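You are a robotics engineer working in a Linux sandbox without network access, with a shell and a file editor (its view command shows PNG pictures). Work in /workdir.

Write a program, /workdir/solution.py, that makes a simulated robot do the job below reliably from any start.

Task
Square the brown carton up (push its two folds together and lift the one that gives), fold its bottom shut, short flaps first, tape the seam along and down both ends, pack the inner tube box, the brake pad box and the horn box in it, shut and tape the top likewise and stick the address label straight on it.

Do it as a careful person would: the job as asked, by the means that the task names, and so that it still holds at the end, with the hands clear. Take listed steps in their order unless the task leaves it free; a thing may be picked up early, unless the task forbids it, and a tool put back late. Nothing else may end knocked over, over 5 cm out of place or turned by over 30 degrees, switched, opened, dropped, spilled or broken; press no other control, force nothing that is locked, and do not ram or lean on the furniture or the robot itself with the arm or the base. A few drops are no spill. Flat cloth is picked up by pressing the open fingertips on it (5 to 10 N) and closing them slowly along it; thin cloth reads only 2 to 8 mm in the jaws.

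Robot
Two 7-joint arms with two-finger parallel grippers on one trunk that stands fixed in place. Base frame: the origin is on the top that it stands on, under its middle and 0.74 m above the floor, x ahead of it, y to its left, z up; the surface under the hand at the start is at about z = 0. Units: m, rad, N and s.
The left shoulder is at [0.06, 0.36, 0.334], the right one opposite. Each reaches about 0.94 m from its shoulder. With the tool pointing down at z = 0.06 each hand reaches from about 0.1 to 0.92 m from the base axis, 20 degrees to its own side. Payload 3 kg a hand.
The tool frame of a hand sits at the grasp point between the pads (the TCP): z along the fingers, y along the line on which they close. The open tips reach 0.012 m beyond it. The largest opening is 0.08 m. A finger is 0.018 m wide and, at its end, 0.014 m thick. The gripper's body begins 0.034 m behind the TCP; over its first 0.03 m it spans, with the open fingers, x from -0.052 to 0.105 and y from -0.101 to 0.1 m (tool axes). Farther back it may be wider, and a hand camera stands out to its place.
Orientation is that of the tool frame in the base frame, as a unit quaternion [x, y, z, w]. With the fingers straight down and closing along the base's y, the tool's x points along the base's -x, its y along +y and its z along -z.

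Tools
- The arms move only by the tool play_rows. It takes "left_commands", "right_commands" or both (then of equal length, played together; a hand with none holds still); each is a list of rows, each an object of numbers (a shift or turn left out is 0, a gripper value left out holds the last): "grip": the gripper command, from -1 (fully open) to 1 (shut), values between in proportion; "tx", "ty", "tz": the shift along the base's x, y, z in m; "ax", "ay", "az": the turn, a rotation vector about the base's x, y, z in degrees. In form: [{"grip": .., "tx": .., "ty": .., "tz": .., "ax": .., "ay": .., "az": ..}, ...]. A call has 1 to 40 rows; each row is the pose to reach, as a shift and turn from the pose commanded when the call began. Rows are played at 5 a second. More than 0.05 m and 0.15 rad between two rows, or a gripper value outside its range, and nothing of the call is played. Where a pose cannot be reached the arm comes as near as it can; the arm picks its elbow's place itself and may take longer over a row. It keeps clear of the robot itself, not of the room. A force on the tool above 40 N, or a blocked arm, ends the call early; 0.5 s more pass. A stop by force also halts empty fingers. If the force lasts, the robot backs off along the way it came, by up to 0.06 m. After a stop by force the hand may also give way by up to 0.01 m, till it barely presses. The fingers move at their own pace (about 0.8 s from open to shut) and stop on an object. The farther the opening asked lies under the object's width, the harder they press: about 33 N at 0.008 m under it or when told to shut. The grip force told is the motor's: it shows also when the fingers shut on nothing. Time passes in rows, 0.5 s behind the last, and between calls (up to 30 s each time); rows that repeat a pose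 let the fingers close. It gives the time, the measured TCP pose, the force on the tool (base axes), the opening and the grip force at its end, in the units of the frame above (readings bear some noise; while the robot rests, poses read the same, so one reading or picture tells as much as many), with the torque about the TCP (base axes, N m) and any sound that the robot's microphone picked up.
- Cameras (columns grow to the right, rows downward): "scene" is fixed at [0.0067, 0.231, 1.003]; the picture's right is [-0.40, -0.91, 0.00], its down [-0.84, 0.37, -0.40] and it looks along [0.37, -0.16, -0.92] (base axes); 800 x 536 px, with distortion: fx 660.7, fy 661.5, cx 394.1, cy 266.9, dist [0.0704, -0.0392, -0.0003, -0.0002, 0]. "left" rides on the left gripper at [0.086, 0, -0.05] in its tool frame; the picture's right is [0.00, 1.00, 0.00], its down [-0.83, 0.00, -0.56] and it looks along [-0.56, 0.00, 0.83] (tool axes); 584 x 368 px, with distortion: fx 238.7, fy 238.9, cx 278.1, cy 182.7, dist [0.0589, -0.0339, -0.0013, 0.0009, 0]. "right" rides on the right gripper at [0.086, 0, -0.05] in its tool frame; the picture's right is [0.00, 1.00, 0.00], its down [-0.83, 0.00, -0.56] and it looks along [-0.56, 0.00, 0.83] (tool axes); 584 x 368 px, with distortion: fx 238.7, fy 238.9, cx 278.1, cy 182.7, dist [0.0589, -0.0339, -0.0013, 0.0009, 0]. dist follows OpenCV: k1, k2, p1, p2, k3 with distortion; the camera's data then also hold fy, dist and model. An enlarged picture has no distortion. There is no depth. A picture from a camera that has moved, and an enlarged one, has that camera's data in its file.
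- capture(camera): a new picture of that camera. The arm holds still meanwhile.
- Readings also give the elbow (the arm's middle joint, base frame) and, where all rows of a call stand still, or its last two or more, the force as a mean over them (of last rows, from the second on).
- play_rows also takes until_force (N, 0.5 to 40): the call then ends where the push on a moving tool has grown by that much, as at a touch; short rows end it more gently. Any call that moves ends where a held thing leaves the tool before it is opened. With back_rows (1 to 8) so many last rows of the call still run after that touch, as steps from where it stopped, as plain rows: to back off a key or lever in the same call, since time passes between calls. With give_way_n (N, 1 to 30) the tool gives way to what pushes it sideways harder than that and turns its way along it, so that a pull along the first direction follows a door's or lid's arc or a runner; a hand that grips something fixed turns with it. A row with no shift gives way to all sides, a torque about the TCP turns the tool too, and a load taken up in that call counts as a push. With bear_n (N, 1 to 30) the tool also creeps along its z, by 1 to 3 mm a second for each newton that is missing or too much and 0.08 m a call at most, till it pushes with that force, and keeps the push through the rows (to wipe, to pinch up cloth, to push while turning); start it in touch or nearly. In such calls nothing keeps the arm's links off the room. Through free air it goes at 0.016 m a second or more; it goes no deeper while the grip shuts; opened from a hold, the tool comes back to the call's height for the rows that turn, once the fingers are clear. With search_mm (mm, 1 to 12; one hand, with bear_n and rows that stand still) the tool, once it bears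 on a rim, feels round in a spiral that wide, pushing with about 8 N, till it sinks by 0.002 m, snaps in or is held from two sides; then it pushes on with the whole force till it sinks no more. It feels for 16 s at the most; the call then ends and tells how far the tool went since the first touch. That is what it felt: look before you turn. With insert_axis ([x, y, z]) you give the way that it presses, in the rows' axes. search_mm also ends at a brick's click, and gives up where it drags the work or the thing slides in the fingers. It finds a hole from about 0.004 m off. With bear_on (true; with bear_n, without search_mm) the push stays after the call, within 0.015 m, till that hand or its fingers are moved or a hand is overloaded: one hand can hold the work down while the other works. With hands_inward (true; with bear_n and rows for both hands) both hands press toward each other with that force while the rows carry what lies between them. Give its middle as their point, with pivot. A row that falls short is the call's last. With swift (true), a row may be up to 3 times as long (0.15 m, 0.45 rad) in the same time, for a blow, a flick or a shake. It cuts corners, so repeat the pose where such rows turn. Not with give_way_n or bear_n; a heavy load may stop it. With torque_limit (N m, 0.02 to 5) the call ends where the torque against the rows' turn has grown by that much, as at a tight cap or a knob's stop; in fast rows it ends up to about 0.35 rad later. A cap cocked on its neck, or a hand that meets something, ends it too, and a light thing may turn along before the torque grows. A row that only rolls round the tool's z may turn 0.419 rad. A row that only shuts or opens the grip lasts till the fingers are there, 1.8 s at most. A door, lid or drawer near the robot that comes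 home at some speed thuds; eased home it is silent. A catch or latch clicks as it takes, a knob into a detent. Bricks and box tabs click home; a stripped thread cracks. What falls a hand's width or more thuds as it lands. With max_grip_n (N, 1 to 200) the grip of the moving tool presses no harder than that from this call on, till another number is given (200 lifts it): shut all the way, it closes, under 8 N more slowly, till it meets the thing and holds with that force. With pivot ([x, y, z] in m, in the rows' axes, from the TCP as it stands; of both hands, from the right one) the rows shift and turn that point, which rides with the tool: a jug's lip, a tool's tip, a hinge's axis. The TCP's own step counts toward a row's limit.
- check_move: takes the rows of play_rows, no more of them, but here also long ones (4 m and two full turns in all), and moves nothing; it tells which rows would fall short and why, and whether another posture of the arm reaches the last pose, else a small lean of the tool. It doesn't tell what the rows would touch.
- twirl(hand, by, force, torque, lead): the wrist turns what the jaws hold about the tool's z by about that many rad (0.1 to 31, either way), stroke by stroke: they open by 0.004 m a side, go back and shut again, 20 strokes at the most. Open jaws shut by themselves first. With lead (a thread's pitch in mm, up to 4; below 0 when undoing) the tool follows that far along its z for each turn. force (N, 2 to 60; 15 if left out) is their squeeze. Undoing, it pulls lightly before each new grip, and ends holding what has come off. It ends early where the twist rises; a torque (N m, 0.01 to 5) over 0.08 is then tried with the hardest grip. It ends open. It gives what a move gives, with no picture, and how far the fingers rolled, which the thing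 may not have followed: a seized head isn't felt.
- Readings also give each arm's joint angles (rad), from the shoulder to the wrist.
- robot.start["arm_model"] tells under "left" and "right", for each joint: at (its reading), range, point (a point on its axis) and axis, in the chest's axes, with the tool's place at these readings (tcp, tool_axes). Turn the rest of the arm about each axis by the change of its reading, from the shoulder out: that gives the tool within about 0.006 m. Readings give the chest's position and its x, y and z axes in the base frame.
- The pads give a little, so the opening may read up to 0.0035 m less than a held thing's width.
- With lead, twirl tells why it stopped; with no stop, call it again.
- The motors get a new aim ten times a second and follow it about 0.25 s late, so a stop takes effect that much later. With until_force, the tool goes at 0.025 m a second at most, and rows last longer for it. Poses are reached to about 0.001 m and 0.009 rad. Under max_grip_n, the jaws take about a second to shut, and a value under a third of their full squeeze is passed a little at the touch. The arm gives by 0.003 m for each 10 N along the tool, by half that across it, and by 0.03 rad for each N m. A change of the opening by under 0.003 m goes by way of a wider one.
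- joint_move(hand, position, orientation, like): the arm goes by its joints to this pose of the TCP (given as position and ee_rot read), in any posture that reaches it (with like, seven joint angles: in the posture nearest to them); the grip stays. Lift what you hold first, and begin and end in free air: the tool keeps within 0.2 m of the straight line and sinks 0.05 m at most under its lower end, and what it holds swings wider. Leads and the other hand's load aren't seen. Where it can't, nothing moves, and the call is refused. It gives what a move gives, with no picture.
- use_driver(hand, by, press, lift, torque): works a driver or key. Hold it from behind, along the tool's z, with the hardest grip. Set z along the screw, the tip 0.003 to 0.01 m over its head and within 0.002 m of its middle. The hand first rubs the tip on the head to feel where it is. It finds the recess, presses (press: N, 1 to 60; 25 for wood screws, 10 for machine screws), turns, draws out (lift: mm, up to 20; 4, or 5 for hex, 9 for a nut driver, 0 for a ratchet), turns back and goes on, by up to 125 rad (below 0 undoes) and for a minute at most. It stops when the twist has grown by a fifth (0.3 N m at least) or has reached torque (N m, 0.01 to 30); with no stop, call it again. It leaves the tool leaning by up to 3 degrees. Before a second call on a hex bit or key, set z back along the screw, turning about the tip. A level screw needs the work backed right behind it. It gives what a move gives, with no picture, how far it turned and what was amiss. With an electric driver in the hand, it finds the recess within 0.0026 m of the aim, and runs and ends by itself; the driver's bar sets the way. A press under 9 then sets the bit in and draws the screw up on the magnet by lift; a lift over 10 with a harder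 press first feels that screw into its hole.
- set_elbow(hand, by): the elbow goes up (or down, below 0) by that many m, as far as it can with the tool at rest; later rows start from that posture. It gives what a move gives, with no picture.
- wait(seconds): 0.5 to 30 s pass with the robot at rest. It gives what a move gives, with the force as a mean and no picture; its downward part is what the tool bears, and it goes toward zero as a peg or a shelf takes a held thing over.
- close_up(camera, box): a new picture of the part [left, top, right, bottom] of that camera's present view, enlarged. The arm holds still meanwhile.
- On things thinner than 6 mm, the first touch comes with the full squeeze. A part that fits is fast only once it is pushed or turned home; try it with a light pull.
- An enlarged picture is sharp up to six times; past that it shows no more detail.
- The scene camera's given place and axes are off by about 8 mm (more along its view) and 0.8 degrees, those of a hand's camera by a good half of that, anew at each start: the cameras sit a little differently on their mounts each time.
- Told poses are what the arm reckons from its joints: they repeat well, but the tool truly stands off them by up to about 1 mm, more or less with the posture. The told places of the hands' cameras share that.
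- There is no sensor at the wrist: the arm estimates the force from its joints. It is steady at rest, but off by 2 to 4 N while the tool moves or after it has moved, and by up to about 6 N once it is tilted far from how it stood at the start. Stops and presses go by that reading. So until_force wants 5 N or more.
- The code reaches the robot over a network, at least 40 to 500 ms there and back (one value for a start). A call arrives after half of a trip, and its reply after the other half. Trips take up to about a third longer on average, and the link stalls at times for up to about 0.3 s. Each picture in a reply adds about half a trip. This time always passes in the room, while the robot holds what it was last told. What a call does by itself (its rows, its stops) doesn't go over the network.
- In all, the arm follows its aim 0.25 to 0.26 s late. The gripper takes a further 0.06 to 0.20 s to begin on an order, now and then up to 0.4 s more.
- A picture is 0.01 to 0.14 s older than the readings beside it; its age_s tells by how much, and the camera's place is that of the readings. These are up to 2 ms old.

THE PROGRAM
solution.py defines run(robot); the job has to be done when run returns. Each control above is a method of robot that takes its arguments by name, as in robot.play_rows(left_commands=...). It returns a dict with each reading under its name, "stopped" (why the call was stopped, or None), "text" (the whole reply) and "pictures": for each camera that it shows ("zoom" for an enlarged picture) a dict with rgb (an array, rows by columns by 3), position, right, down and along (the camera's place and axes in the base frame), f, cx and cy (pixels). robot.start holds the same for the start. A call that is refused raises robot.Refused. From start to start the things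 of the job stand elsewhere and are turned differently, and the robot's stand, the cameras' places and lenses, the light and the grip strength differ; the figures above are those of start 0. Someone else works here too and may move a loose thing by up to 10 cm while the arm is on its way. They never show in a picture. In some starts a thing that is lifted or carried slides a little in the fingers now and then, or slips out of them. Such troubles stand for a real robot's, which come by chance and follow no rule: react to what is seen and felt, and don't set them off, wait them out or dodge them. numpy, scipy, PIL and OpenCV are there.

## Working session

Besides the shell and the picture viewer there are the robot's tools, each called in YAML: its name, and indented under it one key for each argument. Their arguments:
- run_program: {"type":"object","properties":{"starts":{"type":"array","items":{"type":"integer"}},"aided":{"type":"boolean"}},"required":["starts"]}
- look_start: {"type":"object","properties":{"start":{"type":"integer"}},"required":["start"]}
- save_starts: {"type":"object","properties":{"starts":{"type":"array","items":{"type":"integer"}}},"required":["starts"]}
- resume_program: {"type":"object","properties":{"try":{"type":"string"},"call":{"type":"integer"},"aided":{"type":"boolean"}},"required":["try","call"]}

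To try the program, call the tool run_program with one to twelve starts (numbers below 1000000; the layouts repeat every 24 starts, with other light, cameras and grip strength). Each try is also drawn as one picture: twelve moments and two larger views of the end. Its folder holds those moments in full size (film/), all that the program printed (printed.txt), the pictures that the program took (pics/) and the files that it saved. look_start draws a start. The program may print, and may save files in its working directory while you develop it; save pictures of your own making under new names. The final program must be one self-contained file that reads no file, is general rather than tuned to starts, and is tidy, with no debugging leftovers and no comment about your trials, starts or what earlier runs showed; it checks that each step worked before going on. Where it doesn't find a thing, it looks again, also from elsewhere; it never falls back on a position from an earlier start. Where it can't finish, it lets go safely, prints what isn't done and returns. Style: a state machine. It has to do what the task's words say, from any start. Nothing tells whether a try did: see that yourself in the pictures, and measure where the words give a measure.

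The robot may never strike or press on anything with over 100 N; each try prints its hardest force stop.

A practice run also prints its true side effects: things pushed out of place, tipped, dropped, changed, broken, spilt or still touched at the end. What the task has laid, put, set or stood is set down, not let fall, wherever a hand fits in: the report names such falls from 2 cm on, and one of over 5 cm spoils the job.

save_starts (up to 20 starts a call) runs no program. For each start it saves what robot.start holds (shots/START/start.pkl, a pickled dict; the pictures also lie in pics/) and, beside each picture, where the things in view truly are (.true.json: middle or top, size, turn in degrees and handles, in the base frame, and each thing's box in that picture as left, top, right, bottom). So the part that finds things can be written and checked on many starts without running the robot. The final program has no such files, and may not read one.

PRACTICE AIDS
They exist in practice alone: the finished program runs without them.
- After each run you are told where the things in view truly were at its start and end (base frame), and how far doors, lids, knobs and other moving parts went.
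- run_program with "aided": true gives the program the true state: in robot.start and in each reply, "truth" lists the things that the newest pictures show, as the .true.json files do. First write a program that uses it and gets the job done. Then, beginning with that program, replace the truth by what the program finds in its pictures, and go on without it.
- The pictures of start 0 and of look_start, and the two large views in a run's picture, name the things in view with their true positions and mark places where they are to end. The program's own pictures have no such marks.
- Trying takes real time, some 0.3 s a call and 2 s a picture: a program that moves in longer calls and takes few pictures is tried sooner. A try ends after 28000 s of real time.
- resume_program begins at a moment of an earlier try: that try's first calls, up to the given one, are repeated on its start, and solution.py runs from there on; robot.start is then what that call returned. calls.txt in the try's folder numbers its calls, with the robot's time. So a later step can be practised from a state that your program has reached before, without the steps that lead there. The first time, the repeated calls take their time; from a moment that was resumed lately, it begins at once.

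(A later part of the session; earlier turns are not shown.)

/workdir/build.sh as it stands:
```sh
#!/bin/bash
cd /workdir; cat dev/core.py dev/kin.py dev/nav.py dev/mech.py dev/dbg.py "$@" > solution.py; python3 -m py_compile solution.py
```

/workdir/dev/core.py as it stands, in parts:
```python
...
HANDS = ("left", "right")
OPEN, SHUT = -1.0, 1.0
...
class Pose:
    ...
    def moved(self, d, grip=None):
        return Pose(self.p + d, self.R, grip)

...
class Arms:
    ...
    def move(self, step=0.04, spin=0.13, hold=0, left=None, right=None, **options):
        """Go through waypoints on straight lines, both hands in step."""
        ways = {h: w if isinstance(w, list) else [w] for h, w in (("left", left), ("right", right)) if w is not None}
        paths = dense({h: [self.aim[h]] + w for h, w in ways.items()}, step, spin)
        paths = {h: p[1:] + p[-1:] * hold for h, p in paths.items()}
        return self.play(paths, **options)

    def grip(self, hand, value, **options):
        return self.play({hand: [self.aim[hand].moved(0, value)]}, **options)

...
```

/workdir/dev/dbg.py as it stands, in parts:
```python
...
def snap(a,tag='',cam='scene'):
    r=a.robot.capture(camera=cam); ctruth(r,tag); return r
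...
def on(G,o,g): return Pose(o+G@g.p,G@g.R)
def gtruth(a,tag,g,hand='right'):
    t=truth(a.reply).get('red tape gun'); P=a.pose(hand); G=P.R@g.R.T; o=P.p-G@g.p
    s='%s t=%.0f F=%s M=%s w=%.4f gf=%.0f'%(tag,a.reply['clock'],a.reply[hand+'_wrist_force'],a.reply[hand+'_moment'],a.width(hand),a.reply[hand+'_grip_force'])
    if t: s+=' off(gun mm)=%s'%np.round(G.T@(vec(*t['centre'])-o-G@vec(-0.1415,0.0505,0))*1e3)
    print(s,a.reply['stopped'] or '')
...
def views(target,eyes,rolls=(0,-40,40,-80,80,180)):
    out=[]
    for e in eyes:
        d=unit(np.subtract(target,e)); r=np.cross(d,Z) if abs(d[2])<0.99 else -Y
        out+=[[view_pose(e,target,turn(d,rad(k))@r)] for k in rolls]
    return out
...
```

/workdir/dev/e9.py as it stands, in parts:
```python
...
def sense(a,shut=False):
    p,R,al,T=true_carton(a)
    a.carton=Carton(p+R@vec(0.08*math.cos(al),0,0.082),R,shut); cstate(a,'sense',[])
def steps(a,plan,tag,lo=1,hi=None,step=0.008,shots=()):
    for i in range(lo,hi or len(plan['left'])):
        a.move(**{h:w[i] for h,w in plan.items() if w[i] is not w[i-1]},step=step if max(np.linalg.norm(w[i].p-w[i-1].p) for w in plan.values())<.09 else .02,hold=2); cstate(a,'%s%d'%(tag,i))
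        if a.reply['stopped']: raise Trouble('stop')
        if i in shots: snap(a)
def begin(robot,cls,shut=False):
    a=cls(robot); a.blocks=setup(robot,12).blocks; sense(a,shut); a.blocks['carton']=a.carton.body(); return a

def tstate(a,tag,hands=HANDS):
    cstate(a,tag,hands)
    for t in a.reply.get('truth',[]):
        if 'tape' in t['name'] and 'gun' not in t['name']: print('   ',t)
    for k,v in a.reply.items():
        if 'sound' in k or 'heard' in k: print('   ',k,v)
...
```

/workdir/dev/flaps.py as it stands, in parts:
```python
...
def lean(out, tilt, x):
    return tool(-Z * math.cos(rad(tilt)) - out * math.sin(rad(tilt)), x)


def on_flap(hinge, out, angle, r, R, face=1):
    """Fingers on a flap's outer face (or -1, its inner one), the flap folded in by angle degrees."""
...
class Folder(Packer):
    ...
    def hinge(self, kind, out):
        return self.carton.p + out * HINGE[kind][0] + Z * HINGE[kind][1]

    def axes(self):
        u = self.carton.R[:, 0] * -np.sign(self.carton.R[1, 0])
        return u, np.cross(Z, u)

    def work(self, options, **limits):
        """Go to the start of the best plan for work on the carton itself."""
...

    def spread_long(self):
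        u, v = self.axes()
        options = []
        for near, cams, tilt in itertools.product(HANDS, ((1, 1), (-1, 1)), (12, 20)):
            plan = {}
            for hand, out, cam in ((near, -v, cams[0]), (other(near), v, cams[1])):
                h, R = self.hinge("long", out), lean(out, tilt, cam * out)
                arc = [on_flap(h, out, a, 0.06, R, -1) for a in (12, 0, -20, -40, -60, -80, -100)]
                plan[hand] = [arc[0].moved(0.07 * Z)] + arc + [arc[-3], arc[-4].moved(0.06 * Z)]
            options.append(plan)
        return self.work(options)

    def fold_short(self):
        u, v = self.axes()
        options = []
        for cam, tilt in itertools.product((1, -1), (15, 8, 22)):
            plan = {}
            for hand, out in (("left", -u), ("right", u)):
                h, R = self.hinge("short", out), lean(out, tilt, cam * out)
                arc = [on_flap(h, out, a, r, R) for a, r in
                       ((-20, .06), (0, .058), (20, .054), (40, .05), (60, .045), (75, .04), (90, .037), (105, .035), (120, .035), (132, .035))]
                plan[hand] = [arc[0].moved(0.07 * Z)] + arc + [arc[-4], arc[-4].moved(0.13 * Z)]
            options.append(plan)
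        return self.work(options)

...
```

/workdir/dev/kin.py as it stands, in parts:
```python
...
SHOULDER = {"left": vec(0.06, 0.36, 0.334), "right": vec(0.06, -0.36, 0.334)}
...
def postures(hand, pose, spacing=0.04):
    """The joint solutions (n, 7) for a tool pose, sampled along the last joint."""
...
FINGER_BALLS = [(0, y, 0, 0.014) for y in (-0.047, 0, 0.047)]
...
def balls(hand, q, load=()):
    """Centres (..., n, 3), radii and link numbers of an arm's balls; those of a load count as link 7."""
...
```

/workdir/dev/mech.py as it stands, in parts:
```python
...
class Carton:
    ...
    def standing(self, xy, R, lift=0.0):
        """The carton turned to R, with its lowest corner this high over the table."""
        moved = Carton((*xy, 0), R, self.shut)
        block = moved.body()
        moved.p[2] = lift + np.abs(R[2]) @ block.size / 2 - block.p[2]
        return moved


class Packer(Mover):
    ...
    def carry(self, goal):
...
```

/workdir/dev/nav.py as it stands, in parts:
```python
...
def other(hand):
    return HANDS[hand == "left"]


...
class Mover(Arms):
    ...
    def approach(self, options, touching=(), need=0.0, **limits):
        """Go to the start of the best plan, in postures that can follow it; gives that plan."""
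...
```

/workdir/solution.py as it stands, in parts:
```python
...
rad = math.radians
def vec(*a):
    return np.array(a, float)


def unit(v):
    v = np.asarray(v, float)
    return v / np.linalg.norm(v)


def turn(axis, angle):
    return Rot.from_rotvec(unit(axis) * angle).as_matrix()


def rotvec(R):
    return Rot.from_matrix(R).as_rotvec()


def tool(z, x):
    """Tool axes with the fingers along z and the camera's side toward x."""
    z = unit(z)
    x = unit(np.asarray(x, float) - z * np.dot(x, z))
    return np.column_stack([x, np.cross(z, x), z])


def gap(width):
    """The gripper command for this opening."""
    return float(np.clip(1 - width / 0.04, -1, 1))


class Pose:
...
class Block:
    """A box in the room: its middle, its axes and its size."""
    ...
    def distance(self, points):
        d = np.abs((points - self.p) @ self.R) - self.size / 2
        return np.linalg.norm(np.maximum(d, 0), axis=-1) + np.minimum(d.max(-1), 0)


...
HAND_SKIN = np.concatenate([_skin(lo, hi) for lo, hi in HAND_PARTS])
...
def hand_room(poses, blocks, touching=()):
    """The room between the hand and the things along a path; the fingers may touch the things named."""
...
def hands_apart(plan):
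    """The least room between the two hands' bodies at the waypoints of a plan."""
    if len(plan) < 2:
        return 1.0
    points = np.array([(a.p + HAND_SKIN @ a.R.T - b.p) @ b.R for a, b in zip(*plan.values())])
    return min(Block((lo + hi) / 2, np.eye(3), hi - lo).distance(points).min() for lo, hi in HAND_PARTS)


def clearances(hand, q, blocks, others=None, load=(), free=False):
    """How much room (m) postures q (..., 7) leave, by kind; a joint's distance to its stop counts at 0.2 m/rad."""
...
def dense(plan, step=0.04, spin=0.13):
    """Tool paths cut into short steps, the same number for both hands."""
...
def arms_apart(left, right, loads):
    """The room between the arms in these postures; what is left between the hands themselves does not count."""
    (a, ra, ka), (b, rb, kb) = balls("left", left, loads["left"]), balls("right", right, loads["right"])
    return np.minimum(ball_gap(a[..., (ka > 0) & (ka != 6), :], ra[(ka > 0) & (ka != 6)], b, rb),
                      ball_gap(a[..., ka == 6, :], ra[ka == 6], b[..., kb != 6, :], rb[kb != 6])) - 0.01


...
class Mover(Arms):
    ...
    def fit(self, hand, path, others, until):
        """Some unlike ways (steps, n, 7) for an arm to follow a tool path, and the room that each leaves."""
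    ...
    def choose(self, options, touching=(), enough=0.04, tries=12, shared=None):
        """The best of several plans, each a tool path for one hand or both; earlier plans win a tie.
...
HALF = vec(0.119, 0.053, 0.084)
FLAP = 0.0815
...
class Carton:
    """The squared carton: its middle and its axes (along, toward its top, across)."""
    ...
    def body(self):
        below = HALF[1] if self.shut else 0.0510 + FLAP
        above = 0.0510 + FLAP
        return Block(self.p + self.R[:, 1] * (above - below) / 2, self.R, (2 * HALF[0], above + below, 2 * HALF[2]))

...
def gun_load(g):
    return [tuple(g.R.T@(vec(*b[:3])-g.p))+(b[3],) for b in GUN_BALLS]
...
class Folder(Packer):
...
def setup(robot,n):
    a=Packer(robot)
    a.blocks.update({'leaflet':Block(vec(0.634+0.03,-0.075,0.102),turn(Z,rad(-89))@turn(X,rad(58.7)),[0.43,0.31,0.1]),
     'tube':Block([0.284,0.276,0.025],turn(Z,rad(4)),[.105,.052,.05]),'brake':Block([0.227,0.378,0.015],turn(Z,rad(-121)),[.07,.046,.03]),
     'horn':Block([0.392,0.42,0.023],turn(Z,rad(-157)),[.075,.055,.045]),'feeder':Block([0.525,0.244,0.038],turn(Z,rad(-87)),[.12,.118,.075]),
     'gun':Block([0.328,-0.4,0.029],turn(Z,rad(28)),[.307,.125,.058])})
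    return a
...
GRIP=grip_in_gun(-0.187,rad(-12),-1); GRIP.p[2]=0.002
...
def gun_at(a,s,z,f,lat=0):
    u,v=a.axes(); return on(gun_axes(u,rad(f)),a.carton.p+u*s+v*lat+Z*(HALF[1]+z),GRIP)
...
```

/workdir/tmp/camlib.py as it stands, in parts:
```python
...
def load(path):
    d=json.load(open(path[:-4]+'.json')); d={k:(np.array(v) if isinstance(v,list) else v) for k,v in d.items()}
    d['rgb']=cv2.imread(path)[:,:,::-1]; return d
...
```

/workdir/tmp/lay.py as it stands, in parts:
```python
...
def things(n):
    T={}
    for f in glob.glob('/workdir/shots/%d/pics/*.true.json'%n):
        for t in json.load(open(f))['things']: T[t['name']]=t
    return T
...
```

View /workdir/tmp/m.png

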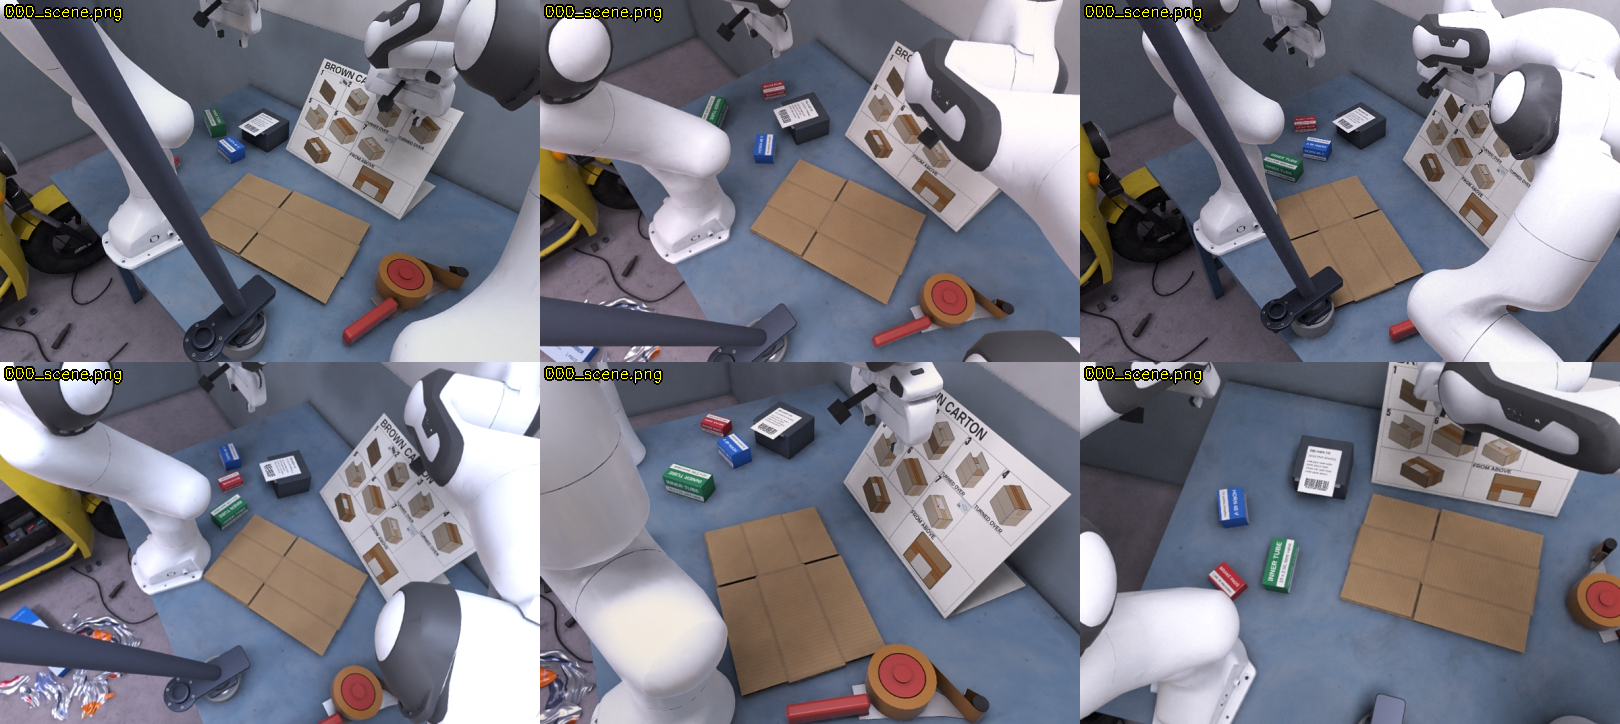

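```bash
cd /workdir; sed -n '/^def tip(/,$p' runs/023_start12/solution.py; cat > tmp/s8.py <<'E'
import sys,pickle,time
exec(open('/workdir/solution.py').read())
class R0:
    start=pickle.load(open('/workdir/shots/12/start.pkl','rb'))
a=Folder(R0); a.load['right']=gun_load(GRIP)
a.blocks={'leaflet':Block(vec(0.6+0.03,0,0.102),turn(Z,rad(-90))@turn(X,rad(58.7)),[0.9,0.31,0.1])}
L=.131
path=[(-L-0.02,-0.05,95),(-L,-0.05,95),(-L,0.012,95),(-0.07,0.012,90),(0.04,0.012,66),(.119,0.012,38),(.137,0.0,30),(L,-0.05,28),(L+.003,-0.05,54),(L+0.03,-0.05,54)]
for zc in (.131,.053):
  print('zc',zc,' y:',np.arange(-.1,.21,.05))
  for x in (.24,.26,.28,.30,.32,.35):
    s=''
    for y in np.arange(-.1,.21,.05):
        a.carton=Carton((x,y,zc),turn(Z,rad(-90))@turn(X,rad(90)))
        W=dense({'right':[gun_at(a,*w) for w in path]})['right']
        T,m=a.fit('right',W,None,0)
        if T is None: s+='   none       '; continue
        room=clearances('right',T[:,0],a.blocks,None,a.load['right']); k=min(room,key=lambda n:room[n].min())
        s+='%5.0f %-5s@%2d'%(1e3*m[0],k[:5],room[k].argmin())
    print(x,s,len(W))
E
python3 tmp/s8.py
```

```text
def tip(edge,out,tilt,x):
    """Shut fingers whose inner bottom edge lies at edge, leaning by tilt toward out."""
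    R=tool(-Z*math.cos(tilt)-out*math.sin(tilt),x)
    return Pose(edge-R@vec(-0.009*np.sign(out@x),0,0.012),R,SHUT)
def main(robot):
    a=Mover(robot); blocks_from_truth(a)
    t=truth(a.reply)['brown carton']; c=vec(*t['centre'][:2],0); e1=turn(Z,rad(t['yaw']))@X
    shift=0.14; c=c-0.02*np.cross(Z,e1)
    def poses(deg,d,zl,tl,dz=0):
        al=rad(deg); s=shift*(1-math.cos(min(al,rad(90))))
        L=c+(s-0.115)*e1; K=L+0.23*e1
        off=-0.004*math.sin(al)*(deg>45)+max(0,zl-0.006)/math.tan(al)
        return tip(L+(d+off)*e1+zl*Z,-e1,rad(tl),-e1),tip(K+(0.16*math.cos(al)-d)*e1+(0.003+dz+0.16*math.sin(al))*Z,e1,rad(8),-e1)
    l0,r0=poses(2,-0.01,0.0035,8)
    plan=[(2,.007,.0035,8),(6,.007,.0035,8),(12,.007,.0035,8),(20,.005,.0035,8),(30,.003,.0035,8),(40,.002,.0035,8),(50,.002,.004,12),(60,.002,.008,20),(70,.002,.016,28),(80,.002,.026,36),(90,.002,.036,42),(96,.002,.044,46)]
    W=[poses(*p) for p in plan]
    over=[poses(d,0,.04,40,dz)[1] for d,dz in ((100,-.001),(110,0),(120,.001),(130,.002),(140,.003))]
    a.grip('left',SHUT); a.grip('right',SHUT)
    a.approach('right',[[r0.moved(0.1*Z),r0]+[w[1] for w in W]+over])
    a.approach('left',[[l0.moved(0.1*Z),l0]+[w[0] for w in W]],need=-0.02)
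    a.move(left=[l0.moved(0.02*Z),l0],right=[r0.moved(0.02*Z),r0],step=0.02,hold=2); snap(a)
    for p,(l,r) in zip(plan,W):
        a.move(left=l,right=r,step=0.003 if p[0]<5 else 0.006,hold=2); cstate(a,'al%d'%p[0])
    snap(a)
    a.move(right=over[0],left=a.aim['left'].moved(-0.01*e1+0.003*Z),step=0.004,hold=2); cstate(a,'100')
    a.move(left=a.aim['left'].moved(-0.15*e1+0.15*Z),step=0.03); cstate(a,'left off')
    for r in over[1:]:
        a.move(right=r,step=0.006,hold=2); cstate(a,'over')
    snap(a)
    for d in (130,120,110,100,90,80):
        a.move(right=poses(d,-0.003,.04,40,0.008)[1],step=0.006,hold=2); cstate(a,'back%d'%d)
    a.move(right=a.aim['right'].moved(0.05*e1+0.05*Z),hold=10); cstate(a,'end'); snap(a)
zc 0.131  y: [-0.1  -0.05  0.    0.05  0.1   0.15  0.2 ]
0.24    40 self @17   42 self @19   51 self @17   56 self @19   57 self @19   none          none        25
0.26    39 self @10   46 self @17   56 self @17   57 self @17   66 self @19   none          none        25
0.28    40 self @10   55 self @17   59 leafl@19   59 leafl@19   59 leafl@19   none          none        25
0.3    42 leafl@19   42 leafl@19   42 leafl@19   42 leafl@19   none          none          none        25
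0.32    25 leafl@19   25 leafl@19   25 leafl@19   25 leafl@19   none          none          none        25
0.35    -1 leafl@19   -1 leafl@19   -1 leafl@19  -10 joint@19   none          none          none        25
zc 0.053  y: [-0.1  -0.05  0.    0.05  0.1   0.15  0.2 ]
0.24    48 self @19   52 leafl@19   52 leafl@19   52 leafl@19   52 leafl@19   none          none        25
0.26    35 leafl@19   35 leafl@19   35 leafl@19   35 leafl@19   35 leafl@19   none          none        25
0.28    18 leafl@19   18 leafl@19   18 leafl@19   18 leafl@19   none          none          none        25
0.3     1 leafl@19    1 leafl@19    1 leafl@19    1 leafl@19   none          none          none        25
0.32   -16 leafl@19  -16 leafl@19  -16 leafl@19  -16 leafl@19   none          none          none        25
0.35    none          none          none          none          none          none          none        25
```

```bash
cd /workdir
python3 - <<'E'
s=open('/workdir/dev/flaps.py').read()
a=s.index('    def spread_long'); b=s.index('    def fold_short')
s=s[:a]+'''    def spread(self, kind, till):
        u, v = self.axes()
        sides = [(-u, u)] if kind == "short" else [(-v, v), (v, -v)]
        options = []
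        for tilt, cams, outs in itertools.product((12, 20, 4), ((1, 1), (-1, 1), (1, -1)), sides):
            plan = {}
            for hand, out, cam in zip(HANDS, outs, cams):
                h, R = self.hinge(kind, out), lean(out, tilt, cam * out)
                arc = [on_flap(h, out, a, 0.06, R, -1) for a in (12, 0, -20, -40, -60, -80, -95, -till)]
                plan[hand] = [arc[0].moved(0.07 * Z)] + arc + [arc[-3], arc[-4], arc[-5].moved(0.06 * Z)]
            options.append(plan)
        return self.work(options)

'''+s[b:]
open('/workdir/dev/flaps.py','w').write(s)
E
cat > dev/x7.py <<'E'
def main(robot):
    a=begin(robot,Folder,True); gun=a.blocks.pop('gun'); a.load['right']=gun_load(GRIP); u,v=a.axes()
    a.move(left=a.aim['left'].moved(0.08*Z),step=0.02); tstate(a,'left off')
    G=turn(Z,rad(28)); o=vec(.328,-.4,.029)+G@vec(0.1415,-0.0505,0); P=on(G,o,GRIP)
    w=a.approach([{'right':[P.moved(0.1*Z+0.05*X),P.moved(0.02*Z),P,P.moved(-0.06*P.R[:,2])]}],need=-0.01)['right']
    a.move(right=w[1],step=0.02); a.move(right=P,step=0.005,hold=2); gtruth(a,'down',GRIP)
    a.grip('right',OPEN); a.move(right=w[3]); a.load['right']=[]; a.blocks['gun']=gun
    c=a.carton.p+0.03*Z
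    for h,e in (('right',u),('left',-u)):
        t=c+0.119*e; a.approach([{h:w} for w in views(t,[t+.12*e+vec(x,0,z) for x in (0.05,0.12) for z in (.12,.17)])]); r=snap(a,cam=h); print([ (t['centre'],t['yaw']) for t in r['truth'] if 'gun' in t['name']])
    R=a.carton.R; print(R)
    best=[]
    R1=turn(R[:,0],rad(90))@R
    a.carry(a.carton.standing((0.30-0.04*R1[0,1],0),R1)); snap(a)
    R2=turn(R[:,0],rad(180))@R
    a.carry(a.carton.standing((0.27,0),R2)); snap(a)
    sense(a,True); print(a.carton.p,a.carton.R)
    for kind,till in (('long',108),('short',115)):
        steps(a,a.spread(kind,till),kind)
    snap(a)
E
./build.sh dev/flaps.py dev/e9.py dev/x7.py; time python3 tmp/dry.py 12 runs/034_start12 -1 | cut -c1-230 | grep -v 'Fl=\|t=' ; tail -1 runs/034_start12/calls.txt
```

```text
    heard snap
approach #0 16 apart 1000 |r joints 16@6/7 other arm 23@4/7 hand at table 60
approach #0 40 apart 1000 |r joints 73@0/1 self 79@0/1 hand at carton 55
 C[0.198, 0.006, 0.131] yaw-89.0 tilt90 sz[0.23, 0.101, 0.004] lBf=89 fBf=90 bBf=90 lw=87 bw=92 rBf=89 ltf=0 ftf=0 rw=87
[([0.282, -0.216, 0.275], 89.0)]
approach #0 40 apart 1000 |l joints 57@0/1 self 68@0/1 hand at carton 54
 C[0.198, 0.006, 0.131] yaw-89.0 tilt90 sz[0.23, 0.101, 0.004] lBf=89 fBf=90 bBf=90 lw=87 bw=92 rBf=89 ltf=0 ftf=0 rw=87
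[([0.282, -0.216, 0.275], 89.0)]
[[ 0.011 -0.001  1.   ]
 [-1.     0.001  0.011]
 [-0.001 -1.    -0.001]]
approach #18 -59 apart 299 arms 314 |l self -59@24/27 brake -56@24/27 hand at carton -7 |r joints -57@26/27 self -48@26/27 hand at carton -3
SHORT left hand  row 5 [-1.77  1.53  0.87  3.04 -1.42  0.21  1.86]
SHORT right hand row 0 [-0.91 -0.59  1.28  3.04  2.02  1.73  0.13]
SHORT right hand row 0 [-0.91 -0.59  1.28  3.04  2.02  1.73  0.13]
SHORT right hand row 0 [-0.89 -0.61  1.25  3.06  2.03  1.74  0.11]
 C[0.198, 0.006, 0.131] yaw-89.0 tilt90 sz[0.23, 0.101, 0.004] lBf=89 fBf=90 bBf=90 lw=87 bw=92 rBf=89 ltf=0 ftf=0 rw=87
approach #14 -27 apart 177 arms 243 |l self -27@26/27 joints -14@26/27 hand at carton -12 |r self -20@26/27 joints -14@26/27 hand at carton -12
SHORT left hand  row 14 [-1.64  1.32  1.22  3.04 -0.99  0.68 -3.59]
SHORT left hand  row 1 [-1.62  1.3   1.19  3.04 -1.02  0.64 -3.6 ]
SHORT left hand  row 0 [-1.63  1.3   1.2   3.04 -1.02  0.65 -3.61]
SHORT left hand  row 0 [-1.69  1.27  1.2   3.09 -1.08  0.63 -3.64]
 C[0.198, 0.006, 0.131] yaw-89.0 tilt90 sz[0.23, 0.101, 0.004] lBf=89 fBf=90 bBf=90 lw=87 bw=92 rBf=89 ltf=0 ftf=0 rw=87
[0.28  0.004 0.131] [[ 0.011 -0.001  1.   ]
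 [-1.     0.001  0.011]
 [-0.001 -1.    -0.001]]
approach #1 13 apart 22 arms 26 |l self 52@12/14 carton 125@9/14 hand at carton 69 |r pole 13@8/14 joints 34@13/14 hand at carton 69
approach #6 13 apart 79 arms 25 |l joints 13@9/14 self 44@9/14 hand at carton 54 |r joints 16@9/14 pole 22@2/14 hand at carton 54
 C[0.198, 0.006, 0.131] yaw-89.0 tilt90 sz[0.23, 0.101, 0.004] lBf=89 fBf=90 bBf=90 lw=87 bw=92 rBf=89 ltf=0 ftf=0 rw=87
191 376.7 s capture
real	0m5.585s
user	0m5.654s
sys	0m0.115s
```

```bash
cd /workdir; cat > tmp/s9.py <<'E'
import sys,pickle,time
exec(open('/workdir/solution.py').read())
class R0:
    start=pickle.load(open('/workdir/shots/12/start.pkl','rb'))
a=Folder(R0); B=setup(R0,12).blocks
def plan(start,goal,point,slant,tilt,cam):
    stages=[start]
    for t in np.linspace(0,1,5):
        R=Rot.from_rotvec(rotvec(goal.R@start.R.T)*t).as_matrix()@start.R
        stages.append(start.standing((start.p+(goal.p-start.p)*t)[:2],R,0.02))
    stages.append(goal)
    up=turn(X,slant)@unit(start.R.T@Z*(0,1,1)); out={}
    for hand,side in (('left',-1),('right',1)):
        R=tool(-side*X*math.cos(tilt)-up*math.sin(tilt),cam*up); tip=side*HALF[0]*X+point-R@vec(0.009*cam,0,0.012)
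        at=lambda s,away:Pose(s.p+s.R@(tip+side*away*X),s.R@R,gap(.03))
        out[hand]=[at(start,0.02).moved(.04*Z),at(start,0.015)]+[at(s,-0.003) for s in stages]+[at(goal,0.015),at(goal,0.02).moved(.04*Z)]
    return out,stages
def test(start,goal,tag):
    swing=rotvec(start.R.T@goal.R)[0]; ups=[start.R.T@Z*(0,1,1),goal.R.T@Z*(0,1,1)]
    point=np.clip(ups[0]+ups[1],-1,1)*(0,0.03,0.05); res=[]
    for cam,tilt in ((1,30),(1,15),(-1,45),(-1,55)):
        best=(-1,)
        for share in (.5,.25,.75,0,1):
            p,_=plan(start,goal,point,-swing*share if swing else (share-.5)*2,rad(tilt),cam); a.blocks=dict(B)
            r,_,T=a.choose([p])
            if r>best[0]: best=(r,share,p,T)
        if best[0]>-1:
            r,share,p,T=best; w={}
            for h in HANDS:
                w.update({h[0]+' '+k:v.min() for k,v in clearances(h,T[h],a.blocks).items()}); w.update({h[0]+' '+k:3*v for k,v in hand_room(dense(p)[h],a.blocks).items()})
            res.append('%d/%d: %3.0f sh%.2f %s'%(cam,tilt,1e3*r,share,min(w,key=w.get).replace('hand at','@')))
    print(tag,' | '.join(res))
RB=np.array([[0,0,1],[-1,0,0],[0,-1,0.]])
c0=Carton((.27,0,.131),RB,True)
for d in (1,-1):
    R1=turn(RB[:,0],rad(90*d))@RB; R2=turn(RB[:,0],rad(180))@RB
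    print('dir',d,'top moves to',(turn(RB[:,0],rad(90*d))@Z).round(),'flaps point',R1[:,1].round())
    for x in (.30,.35,.40): test(c0,c0.standing((x,0),R1),'B ->%.2f'%x)
    for x,x2 in ((.30,.27),(.35,.27),(.35,.33),(.4,.37),(.33,.39)): test(c0.standing((x,0),R1),c0.standing((x2,0),R2),'C %.2f->%.2f'%(x,x2))
test(c0.standing((.37,0),R2),c0.standing((.27,0),R2),'slide')
test(c0,c0.standing((.37,0),RB),'slide up')
E
time python3 tmp/s9.py
```

```text
dir 1 top moves to [-1.  0.  0.] flaps point [ 1.  0. -0.]
B ->0.30 1/30: -28 sh1.00 l self | 1/15: -28 sh1.00 l self | -1/45: -21 sh1.00 l self | -1/55: -18 sh1.00 l joints
B ->0.35 1/30:   6 sh1.00 l self | 1/15:  16 sh1.00 l self | -1/45:   9 sh1.00 l joints | -1/55:   9 sh1.00 l joints
B ->0.40 1/30:  25 sh0.75 l joints | 1/15:  24 sh1.00 l @ tube | -1/45:  25 sh1.00 r self | -1/55:  25 sh1.00 r self
C 0.30->0.27 1/30: -30 sh1.00 l joints | 1/15: -29 sh1.00 l self | -1/45: -17 sh1.00 r self | -1/55: -11 sh1.00 l self
C 0.35->0.27 1/30: -30 sh1.00 l joints | 1/15: -29 sh1.00 l self | -1/45: -25 sh1.00 l joints | -1/55: -31 sh0.75 l @ feeder
C 0.35->0.33 1/30:   1 sh1.00 l joints | 1/15:  12 sh1.00 l joints | -1/45: -28 sh1.00 l @ feeder | -1/55: -31 sh0.75 l @ feeder
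C 0.40->0.37 1/30: -27 sh0.50 l @ feeder | 1/15: -27 sh1.00 l @ feeder | -1/45: -21 sh0.50 l joints | -1/55: -46 sh0.50 l joints
C 0.33->0.39 1/30:  13 sh1.00 l feeder | 1/15:  16 sh1.00 l tube | -1/45: -15 sh0.50 l joints | -1/55:   1 sh1.00 l @ feeder
dir -1 top moves to [1. 0. 0.] flaps point [-1.  0. -0.]
B ->0.30 1/15: -81 sh0.50 l joints
B ->0.35 1/15: -95 sh0.50 l joints
B ->0.40 1/15: -111 sh0.50 l joints
C 0.30->0.27 1/30: -129 sh0.25 l joints | -1/55: -36 sh0.25 l self
C 0.35->0.27 1/30: -39 sh0.25 l @ table | 1/15: -18 sh0.50 l joints | -1/45: -23 sh0.25 l @ table | -1/55: -12 sh0.25 l @ table
C 0.35->0.33 1/30: -58 sh0.25 l @ feeder | 1/15: -49 sh0.75 l @ feeder | -1/45: -60 sh0.00 l @ table | -1/55: -60 sh0.00 l @ table
C 0.40->0.37 1/30:  -8 sh1.00 l @ tube | 1/15: -12 sh1.00 l @ feeder | -1/45: -93 sh0.50 l @ feeder | -1/55: -67 sh0.50 l @ feeder
C 0.33->0.39 1/30: -99 sh0.75 l joints | 1/15: -65 sh0.00 l @ feeder | -1/45: -103 sh0.25 l @ feeder | -1/55: -102 sh0.25 l @ feeder
slide 1/30:  13 sh0.75 l self | 1/15: -22 sh0.50 l self | -1/45: -22 sh0.50 l @ tube | -1/55:  11 sh0.50 l joints
slide up 1/30:  27 sh0.00 l self | 1/15: -12 sh0.00 l self | -1/45:  38 sh0.00 r joints | -1/55:  40 sh0.00 r joints
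real	0m35.303s
user	0m34.123s
sys	0m1.288s
```

```bash
cd /workdir; cat > tmp/s9.py <<'E'
import sys,pickle,time
exec(open('/workdir/solution.py').read())
class R0:
    start=pickle.load(open('/workdir/shots/12/start.pkl','rb'))
a=Folder(R0); B=setup(R0,12).blocks
B={'leaflet':B['leaflet'],'left':Block((.3,.4,.025),np.eye(3),(.3,.44,.05)),'feeder':Block((.46,.28,.0375),np.eye(3),(.13,.13,.075)),'gun':Block((.33,-.25,.029),np.eye(3),(.3,.13,.058))}
def plan(start,goal,point,slant,tilt,cam,w=.02):
    stages=[start]
    for t in np.linspace(0,1,5):
        R=Rot.from_rotvec(rotvec(goal.R@start.R.T)*t).as_matrix()@start.R
        stages.append(start.standing((start.p+(goal.p-start.p)*t)[:2],R,0.015))
    stages.append(goal)
    up=turn(X,slant)@unit(start.R.T@Z*(0,1,1)); out={}
    for hand,side in (('left',-1),('right',1)):
        R=tool(-side*X*math.cos(tilt)-up*math.sin(tilt),cam*up); tip=side*HALF[0]*X+point-R@vec(0.009*cam,0,0.012)
        at=lambda s,away:Pose(s.p+s.R@(tip+side*away*X),s.R@R,gap(w))
        out[hand]=[at(start,0.015).moved(.04*Z),at(start,0.015)]+[at(s,-0.003) for s in stages]+[at(goal,0.015),at(goal,0.015).moved(.04*Z)]
    P=out['left'][2]
    return out,start.body().distance(P.p+HAND_SKIN@P.R.T).min()
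def test(start,goal,tag):
    swing=rotvec(start.R.T@goal.R)[0]; ups=[start.R.T@Z*(0,1,1),goal.R.T@Z*(0,1,1)]
    point=np.clip(ups[0]+ups[1],-1,1)*(0,0.027,0.058); res=[]
    for cam,tilt in ((1,25),(-1,50),(-1,65),(-1,78)):
        best=(-1,)
        for share in (.5,.25,.75,0,1):
            p,d=plan(start,goal,point,-swing*share if swing else (share-.5)*2,rad(tilt),cam); a.blocks=dict(B)
            if d<0.001: continue
            r,_,T=a.choose([p])
            if r>best[0]: best=(r,share,p,T,d)
        if best[0]>-1:
            r,share,p,T,d=best; w={}
            for h in HANDS:
                w.update({h[0]+' '+k:v.min() for k,v in clearances(h,T[h],a.blocks).items()}); w.update({h[0]+' '+k:3*v for k,v in hand_room(dense(p)[h],a.blocks).items()})
            res.append('%d/%d: %3.0f sh%.2f d%.0f %s'%(cam,tilt,1e3*r,share,1e3*d,min(w,key=w.get).replace('hand at','@')))
    print(tag,' | '.join(res))
RB=np.array([[0,0,1],[-1,0,0],[0,-1,0.]])
c0=Carton((.27,0,.131),RB,True)
R1=turn(RB[:,0],rad(90))@RB
for x in (.30,.33,.36): test(c0,c0.standing((x,0),R1),'B ->%.2f'%x)
c0=Carton((.27,0,.131),RB)
for x in (.27,.30,.33,.36): test(c0.standing((x,0),R1),c0,'A %.2f->'%x)
E
time python3 tmp/s9.py
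```

```text
B ->0.30 1/25: -25 sh1.00 d34 l self | -1/50: -26 sh0.75 d20 l joints | -1/65: -12 sh1.00 d21 l joints | -1/78:  -9 sh1.00 d21 r @ gun
B ->0.33 1/25:  -9 sh1.00 d34 r @ gun | -1/50:  -5 sh0.75 d20 l joints | -1/65:   0 sh0.75 d15 l joints | -1/78:  -6 sh0.75 d14 r joints
B ->0.36 1/25:  -9 sh1.00 d34 r @ gun | -1/50:  12 sh0.75 d20 r joints | -1/65:  13 sh0.75 d15 l joints | -1/78:   9 sh0.75 d14 r joints
A 0.27-> -1/65: -200 sh0.25 d6 l joints
A 0.30-> 1/25: -86 sh0.75 d15 r joints | -1/50: -197 sh0.25 d18 l joints | -1/65: -200 sh0.25 d6 l joints | -1/78:  -9 sh0.00 d21 r @ gun
A 0.33-> 1/25: -64 sh0.75 d15 l joints | -1/50:  -5 sh0.25 d18 l self | -1/65:  -2 sh0.25 d6 l joints | -1/78:  -9 sh0.00 d21 r @ gun
A 0.36-> 1/25:  -0 sh0.25 d34 l @ feeder | -1/50:  12 sh0.25 d18 l joints | -1/65:  11 sh0.25 d6 l joints | -1/78:  -9 sh0.00 d21 r @ gun
real	0m12.504s
user	0m11.966s
sys	0m0.591s
```

```bash
cd /workdir; cat > tmp/s10.py <<'E'
import sys,pickle,time
exec(open('/workdir/solution.py').read())
class R0:
    start=pickle.load(open('/workdir/shots/12/start.pkl','rb'))
a=Folder(R0)
B={'leaflet':Block(vec(0.585+0.03,0,0.102),turn(Z,rad(-90))@turn(X,rad(58.7)),[0.9,0.31,0.1]),'left':Block((.3,.4,.025),np.eye(3),(.3,.44,.05)),'feeder':Block((.46,.28,.0375),np.eye(3),(.13,.13,.075)),'gun':Block((.33,-.25,.029),np.eye(3),(.3,.13,.058))}
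def stages_(start,goal):
    stages=[start]
    for t in np.linspace(0,1,5):
        R=Rot.from_rotvec(rotvec(goal.R@start.R.T)*t).as_matrix()@start.R
        stages.append(start.standing((start.p+(goal.p-start.p)*t)[:2],R,0.015))
    return stages+[goal]
def pinch(start,goal,slant,e):
    d=goal.R.T@Z; d=np.round(d); up=np.round(start.R.T@Z); out={}
    for hand,side in (('left',-1),('right',1)):
        R=tool(-d*math.cos(slant)-up*math.sin(slant),d*np.sign(slant or 1)*-1*-1 if 0 else up)
        p=side*.117*X+d*(.047+FLAP-.01)+up*e
        at=lambda s,away:Pose(s.p+s.R@(p-away*R[:,2]),s.R@R,gap(.03))
        out[hand]=[at(start,.04)]+[at(s,0) for s in stages_(start,goal)]+[at(goal,0.04)]
    return out
def report(tag,plans):
    res=[]
    for name,p in plans:
        a.blocks=dict(B); r,_,T=a.choose([p])
        if r==-1: res.append(name+': none'); continue
        w={'apart':1.5*hands_apart(p)}
        if len(p)>1: w['arms']=arms_apart(T['left'],T['right'],a.load).min()
        for h in p:
            w.update({h[0]+' '+k+'@%d'%v.argmin():v.min() for k,v in clearances(h,T[h],a.blocks).items()}); w.update({h[0]+' '+k:3*v for k,v in hand_room(dense(p)[h],a.blocks).items()})
        res.append('%s: %3.0f %s'%(name,1e3*r,min(w,key=w.get).replace('hand at','@')))
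    print(tag,' | '.join(res))
RB=np.array([[0,0,1],[-1,0,0],[0,-1,0.]])
R1=turn(RB[:,0],rad(90))@RB; R2=turn(RB[:,0],rad(180))@RB
c0=Carton((.27,0,.131),RB)
for x in (.27,.30,.33,.36): report('A %.2f'%x,[('%d'%s,pinch(c0.standing((x,0),R1),c0,rad(s),.04)) for s in (15,30,40)])
c0=Carton((.27,0,.131),RB,True)
for x in (.24,.27,.30,.33): report('C %.2f'%x,[('%d'%s,pinch(c0.standing((x,0),R1),c0.standing((.27,0),R2),rad(s),.04)) for s in (15,30,40)])
R3=turn(RB[:,0],rad(-90))@RB
for x in (.33,.37,.41): report('C- %.2f'%x,[('%d'%s,pinch(c0.standing((x,0),R3),c0.standing((.27,0),R2),rad(s),.04)) for s in (15,30,40)])
E
time python3 tmp/s10.py
```

```text
A 0.27 15: -16 r self@7 | 30: -14 r joints@5 | 40: -12 r joints@6
A 0.30 15: -15 r joints@6 | 30: -18 l joints@5 | 40: none
A 0.33 15: -17 r joints@6 | 30: -14 l joints@5 | 40: none
A 0.36 15: -14 r joints@6 | 30: -17 r self@4 | 40: none
C 0.24 15: none | 30: -12 r self@19 | 40: -24 r joints@20
C 0.27 15: none | 30: none | 40: -24 l joints@20
C 0.30 15: none | 30: none | 40: -25 l joints@20
C 0.33 15: none | 30: none | 40: -25 l joints@20
C- 0.33 15: -14 r joints@6 | 30: -13 l joints@6 | 40: none
C- 0.37 15: -10 r joints@6 | 30: -35 r self@4 | 40: none
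C- 0.41 15:  -4 l joints@6 | 30:   1 r joints@6 | 40:   0 r joints@0
real	0m2.624s
user	0m2.548s
sys	0m0.174s
```

```bash
cd /workdir; python3 - <<'E'
s=open('/workdir/tmp/s10.py').read()
s=s[:s.index("RB=np.array")]+'''
def p1(start,goal,hand,g,cam,s):
    d=np.round(goal.R.T@Z); up=np.round(start.R.T@Z)
    z=-d*math.cos(g)+X*math.sin(g); R=tool(z,cam*X)
    p=s*X+d*(.051+FLAP-.008)+up*.082
    at=lambda c,away:Pose(c.p+c.R@(p-away*R[:,2]),c.R@R,gap(.03))
    return {hand:[at(start,.03)]+[at(c,0) for c in stages_(start,goal)]+[at(goal,0.04)]}
a.others=lambda h:None
def best(tag,start,goal):
    out=[]
    for g in (0,25,40):
        o=[]
        for hand,sg,cam,s in itertools.product(HANDS,(1,-1) if g else (1,),(1,-1),(0,.06,-.06)):
            if g and cam*sg>0: continue
            p=p1(start,goal,hand,rad(g*sg),cam,s); a.blocks=dict(B); o.append((a.choose([p])[0],'%s g%d c%d s%.2f'%(hand[0],g*sg,cam,s),p))
        out.append(max(o,key=lambda e:e[0])[1:])
    report(tag,out)
RB=np.array([[0,0,1],[-1,0,0],[0,-1,0.]])
R1=turn(RB[:,0],rad(90))@RB; R2=turn(RB[:,0],rad(180))@RB
c0=Carton((.27,0,.131),RB)
for x in (.24,.27,.30,.35): best('A %.2f'%x,c0.standing((x,0),R1),c0)
c0=Carton((.27,0,.131),RB,True)
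for x in (.22,.26,.30): best('C %.2f'%x,c0.standing((x,0),R1),c0.standing((.27,0),R2))
R3=turn(RB[:,0],rad(-90))@RB
for x in (.30,.36,.41): best('C- %.2f'%x,c0.standing((x,0),R3),c0.standing((.27,0),R2))
'''
open('/workdir/tmp/s11.py','w').write(s)
E
time python3 tmp/s11.py
```

```text
A 0.24 r g0 c-1 s0.06: -18 r pole@0 | l g-25 c1 s0.06:  11 l pole@1 | l g-40 c1 s0.06:  25 l self@14
A 0.27 r g0 c-1 s0.06:  -8 r pole@3 | l g-25 c1 s0.06:   8 l pole@1 | l g-40 c1 s0.06:  25 l self@13
A 0.30 r g0 c-1 s0.06:  -9 r pole@1 | l g-25 c1 s0.06:   9 l pole@1 | l g-40 c1 s0.06:  25 l self@12
A 0.35 r g0 c-1 s0.06:  -8 r pole@1 | l g-25 c1 s0.06:  16 l pole@1 | r g40 c-1 s-0.06:  25 r self@20
C 0.22 l g0 c1 s0.00: none | l g25 c-1 s0.00: none | r g-40 c1 s0.00: -14 r leaflet@0
C 0.26 l g0 c1 s0.00: none | l g25 c-1 s0.00: none | l g40 c-1 s0.00: none
C 0.30 l g0 c1 s0.00: none | l g25 c-1 s0.00: none | l g40 c-1 s0.00: none
C- 0.30 r g0 c-1 s0.06:  -9 r pole@1 | l g-25 c1 s0.06:   9 l pole@1 | l g-40 c1 s0.06:  25 l self@13
C- 0.36 r g0 c-1 s0.06:  -9 r pole@1 | l g-25 c1 s0.06:  20 l pole@0 | r g40 c-1 s-0.06:  25 r self@1
C- 0.41 r g0 c1 s0.06:  -5 r pole@0 | l g-25 c1 s0.06:  25 l self@14 | r g40 c-1 s-0.06:  26 r self@1
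real	0m7.485s
user	0m7.482s
sys	0m0.132s
```

```bash
cd /workdir; python3 - <<'E'
s=open('/workdir/tmp/s10.py').read()
s=s[:s.index("RB=np.array")].replace("(.33,-.25,.029)","(.33,-.27,.029)")+'''
def clamp(start,goal,point,lean0,lean1,tilt,cam,w=.02):
    S=stages_(start,goal); L=np.interp(range(7),(1,5),(lean0,lean1)); out={}
    for hand,side in (('left',1),('right',-1)):
        W=[]
        for c,l in zip(S,L):
            up=turn(Y,rad(l))@Z; R=tool(-side*Y*math.cos(tilt)-up*math.sin(tilt),cam*up)
            W.append(Pose(c.p+c.R@point+side*.116*Y-R@vec(0.009*cam,0,0.012),R,gap(w)))
        out[hand]=[W[0].moved(side*.015*Y+.04*Z),W[0].moved(side*.015*Y)]+W+[W[-1].moved(side*.015*Y),W[-1].moved(side*.015*Y+.04*Z)]
    d=min(c.body().distance(P.p+HAND_SKIN@P.R.T).min() for c,P in zip(S,out['left'][2:]))
    return out,d
RB=np.array([[0,0,1],[-1,0,0],[0,-1,0.]])
R3=turn(RB[:,0],rad(-90))@RB
for x0,x1 in ((.27,.28),(.30,.28),(.32,.28),(.35,.28),(.35,.25)):
  for sweep in (90,70,50):
    c0=Carton((x0,0,.131),RB,True); c1=c0.standing((x1,0),R3); o=[]
    for (cam,tilt),l0,e in itertools.product(((1,25),(-1,50),(-1,65),(-1,78)),(-15,0,15),(.04,.06)):
        p,d=clamp(c0,c1,vec(0,-.033,-e),l0,l0+sweep,rad(tilt),cam)
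        if d<.002: continue
        a.blocks=dict(B); o.append((a.choose([p])[0],'c%d t%d l%d e%.2f'%(cam,tilt,l0,e),p))
    o.sort(key=lambda e:-e[0]); report('B %.2f %.2f sw%d'%(x0,x1,sweep),[e[1:] for e in o[:2]])
'''
open('/workdir/tmp/s12.py','w').write(s)
E
time python3 tmp/s12.py
```

```text
B 0.27 0.28 sw90 c-1 t50 l-15 e0.04: -190 l joints@21 | c1 t25 l-15 e0.04: none
B 0.27 0.28 sw70 c-1 t50 l-15 e0.04: -158 l joints@18 | c1 t25 l-15 e0.04: none
B 0.27 0.28 sw50 c-1 t50 l-15 e0.04: -114 l joints@14 | c1 t25 l-15 e0.04: none
B 0.30 0.28 sw90 c-1 t78 l0 e0.04: -43 l leaflet@21 | c-1 t78 l0 e0.06: -46 l feeder@20
B 0.30 0.28 sw70 c-1 t78 l0 e0.04:   6 l joints@1 | c-1 t78 l0 e0.06:  -8 l joints@16
B 0.30 0.28 sw50 c-1 t78 l0 e0.04:   6 l joints@1 | c-1 t65 l15 e0.04:   2 l @ left
B 0.32 0.28 sw90 c-1 t78 l0 e0.06: -32 l leaflet@21 | c-1 t78 l0 e0.04: -43 l leaflet@21
B 0.32 0.28 sw70 c-1 t78 l0 e0.04:  14 l leaflet@16 | c-1 t78 l0 e0.06:   6 l joints@1
B 0.32 0.28 sw50 c-1 t78 l0 e0.04:  14 l joints@1 | c-1 t65 l15 e0.06:  11 r joints@1
B 0.35 0.28 sw90 c-1 t78 l-15 e0.04:  -2 l @ left | c-1 t65 l0 e0.06: -27 l @ left
B 0.35 0.28 sw70 c-1 t78 l0 e0.06:  19 l leaflet@16 | c-1 t78 l0 e0.04:  14 l @ left
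B 0.35 0.28 sw50 c-1 t78 l0 e0.04:  25 r self@3 | c-1 t65 l15 e0.06:  24 l self@1
B 0.35 0.25 sw90 c-1 t78 l-15 e0.04:  -2 l @ left | c-1 t78 l0 e0.06: -15 l @ left
B 0.35 0.25 sw70 c-1 t78 l0 e0.06:  20 r joints@1 | c-1 t78 l0 e0.04:  14 l @ left
B 0.35 0.25 sw50 c-1 t78 l0 e0.04:  25 r self@3 | c-1 t65 l15 e0.06:  24 l self@1
real	0m15.093s
user	0m14.925s
sys	0m0.364s
```

```bash
cd /workdir; python3 - <<'E'
s=open('/workdir/tmp/s11.py').read()
s=s[:s.index("a.others=lambda")]+'''
def parked(h):
    h=other(h); P=Pose((0.42, SHOULDER[h][1]*1.3, 0.36), tool(-Z,-X)); q=postures(h,P); return balls(h,q[np.abs(q[:,[2,4]]).sum(1).argmin()],FINGER_BALLS)[:2]
PK={h:parked(h) for h in HANDS}; a.others=PK.get
def best(tag,start,goal):
    o=[]
    for hand,g,s in itertools.product(('right',),(0,20,-20,35,-35),(0,.07,-.07)):
      for cam in ((1,-1) if g==0 else (-np.sign(g),)):
        p=p1(start,goal,hand,rad(g),cam,s); a.blocks=dict(B); r,_,T=a.choose([p])
        if r>-.02:
            room=clearances(hand,T[hand],a.blocks,PK[hand]); k=min(room,key=lambda n:room[n].min())
            o.append((r,'g%d c%d s%.2f %.0f %s@%d'%(g,cam,s,1e3*r,k,room[k].argmin()),T[hand][0]))
    o.sort(key=lambda e:-e[0]); print(tag,' | '.join(e[1] for e in o[:3]),o[0][2].round(1) if o else '')
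RB=np.array([[0,0,1],[-1,0,0],[0,-1,0.]])
R1=turn(RB[:,0],rad(90))@RB; R2=turn(RB[:,0],rad(180))@RB
c0=Carton((.27,0,.131),RB,True)
R3=turn(RB[:,0],rad(-90))@RB
for x in (.28,.32,.36,.40):
  for y in (-.07,0,.07): best('C- %.2f %.2f'%(x,y),c0.standing((x,y),R3),c0.standing((.27,y),R2))
'''
open('/workdir/tmp/s13.py','w').write(s)
E
time python3 tmp/s13.py
```

```text
C- 0.28 -0.07 g0 c-1 s0.00 1 pole@0 | g35 c-1 s-0.07 -12 pole@1 | g20 c-1 s0.07 -12 pole@5 [ 2.1  0.3 -0.   2.7 -1.1  1.6 -1.7]
C- 0.28 0.00 g0 c-1 s0.07 1 pole@0 | g35 c-1 s0.00 -12 pole@1 [ 2.1  0.3 -0.   2.7 -1.1  1.6 -1.7]
C- 0.28 0.07 g35 c-1 s0.07 -12 pole@1 [ 0.7  1.3  1.2  2.  -1.2  2.7 -1.4]
C- 0.32 -0.07 g0 c-1 s0.00 2 pole@4 | g20 c-1 s0.07 -12 pole@3 | g35 c-1 s-0.07 -15 pole@1 [ 2.2  0.3 -0.2  2.8 -1.2  1.6 -1.7]
C- 0.32 0.00 g0 c-1 s0.07 2 pole@4 | g35 c-1 s0.00 -15 pole@1 | g-35 c1 s-0.07 -17 pole@0 [ 2.2  0.3 -0.2  2.8 -1.2  1.6 -1.7]
C- 0.32 0.07 g35 c-1 s0.07 -15 pole@1 | g-35 c1 s0.00 -17 pole@0 | g-20 c1 s0.07 -18 pole@1 [ 0.7  1.   1.1  2.1 -1.2  2.5 -1.5]
C- 0.36 -0.07 g0 c-1 s0.00 -0 self@7 | g35 c-1 s-0.07 -2 pole@0 | g0 c1 s0.00 -11 pole@0 [ 2.3  0.3 -0.5  2.8 -1.3  1.5 -1.7]
C- 0.36 0.00 g0 c-1 s0.07 -0 self@7 | g35 c-1 s0.00 -2 pole@0 | g-35 c1 s-0.07 -7 pole@0 [ 2.3  0.3 -0.5  2.8 -1.3  1.5 -1.7]
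C- 0.36 0.07 g35 c-1 s0.07 -2 pole@0 | g-35 c1 s0.00 -7 pole@0 | g-35 c1 s0.07 -12 self@6 [ 0.6  1.1  1.1  2.1 -1.4  2.6 -1.6]
C- 0.40 -0.07 g35 c-1 s-0.07 16 pole@0 | g-20 c1 s-0.07 8 pole@0 | g-35 c1 s-0.07 6 joints@0 [ 0.6  0.9  1.   2.1 -1.4  2.4 -1.7]
C- 0.40 0.00 g-35 c1 s-0.07 18 pole@0 | g35 c-1 s0.00 16 pole@0 | g-20 c1 s0.00 8 pole@0 [ 0.2  0.5  1.1  2.8 -2.6  1.8  1.2]
C- 0.40 0.07 g-35 c1 s0.00 18 pole@0 | g35 c-1 s0.07 16 pole@0 | g-20 c1 s0.07 8 pole@0 [ 0.2  0.5  1.1  2.8 -2.6  1.8  1.2]
real	0m6.371s
user	0m6.119s
sys	0m0.333s
```

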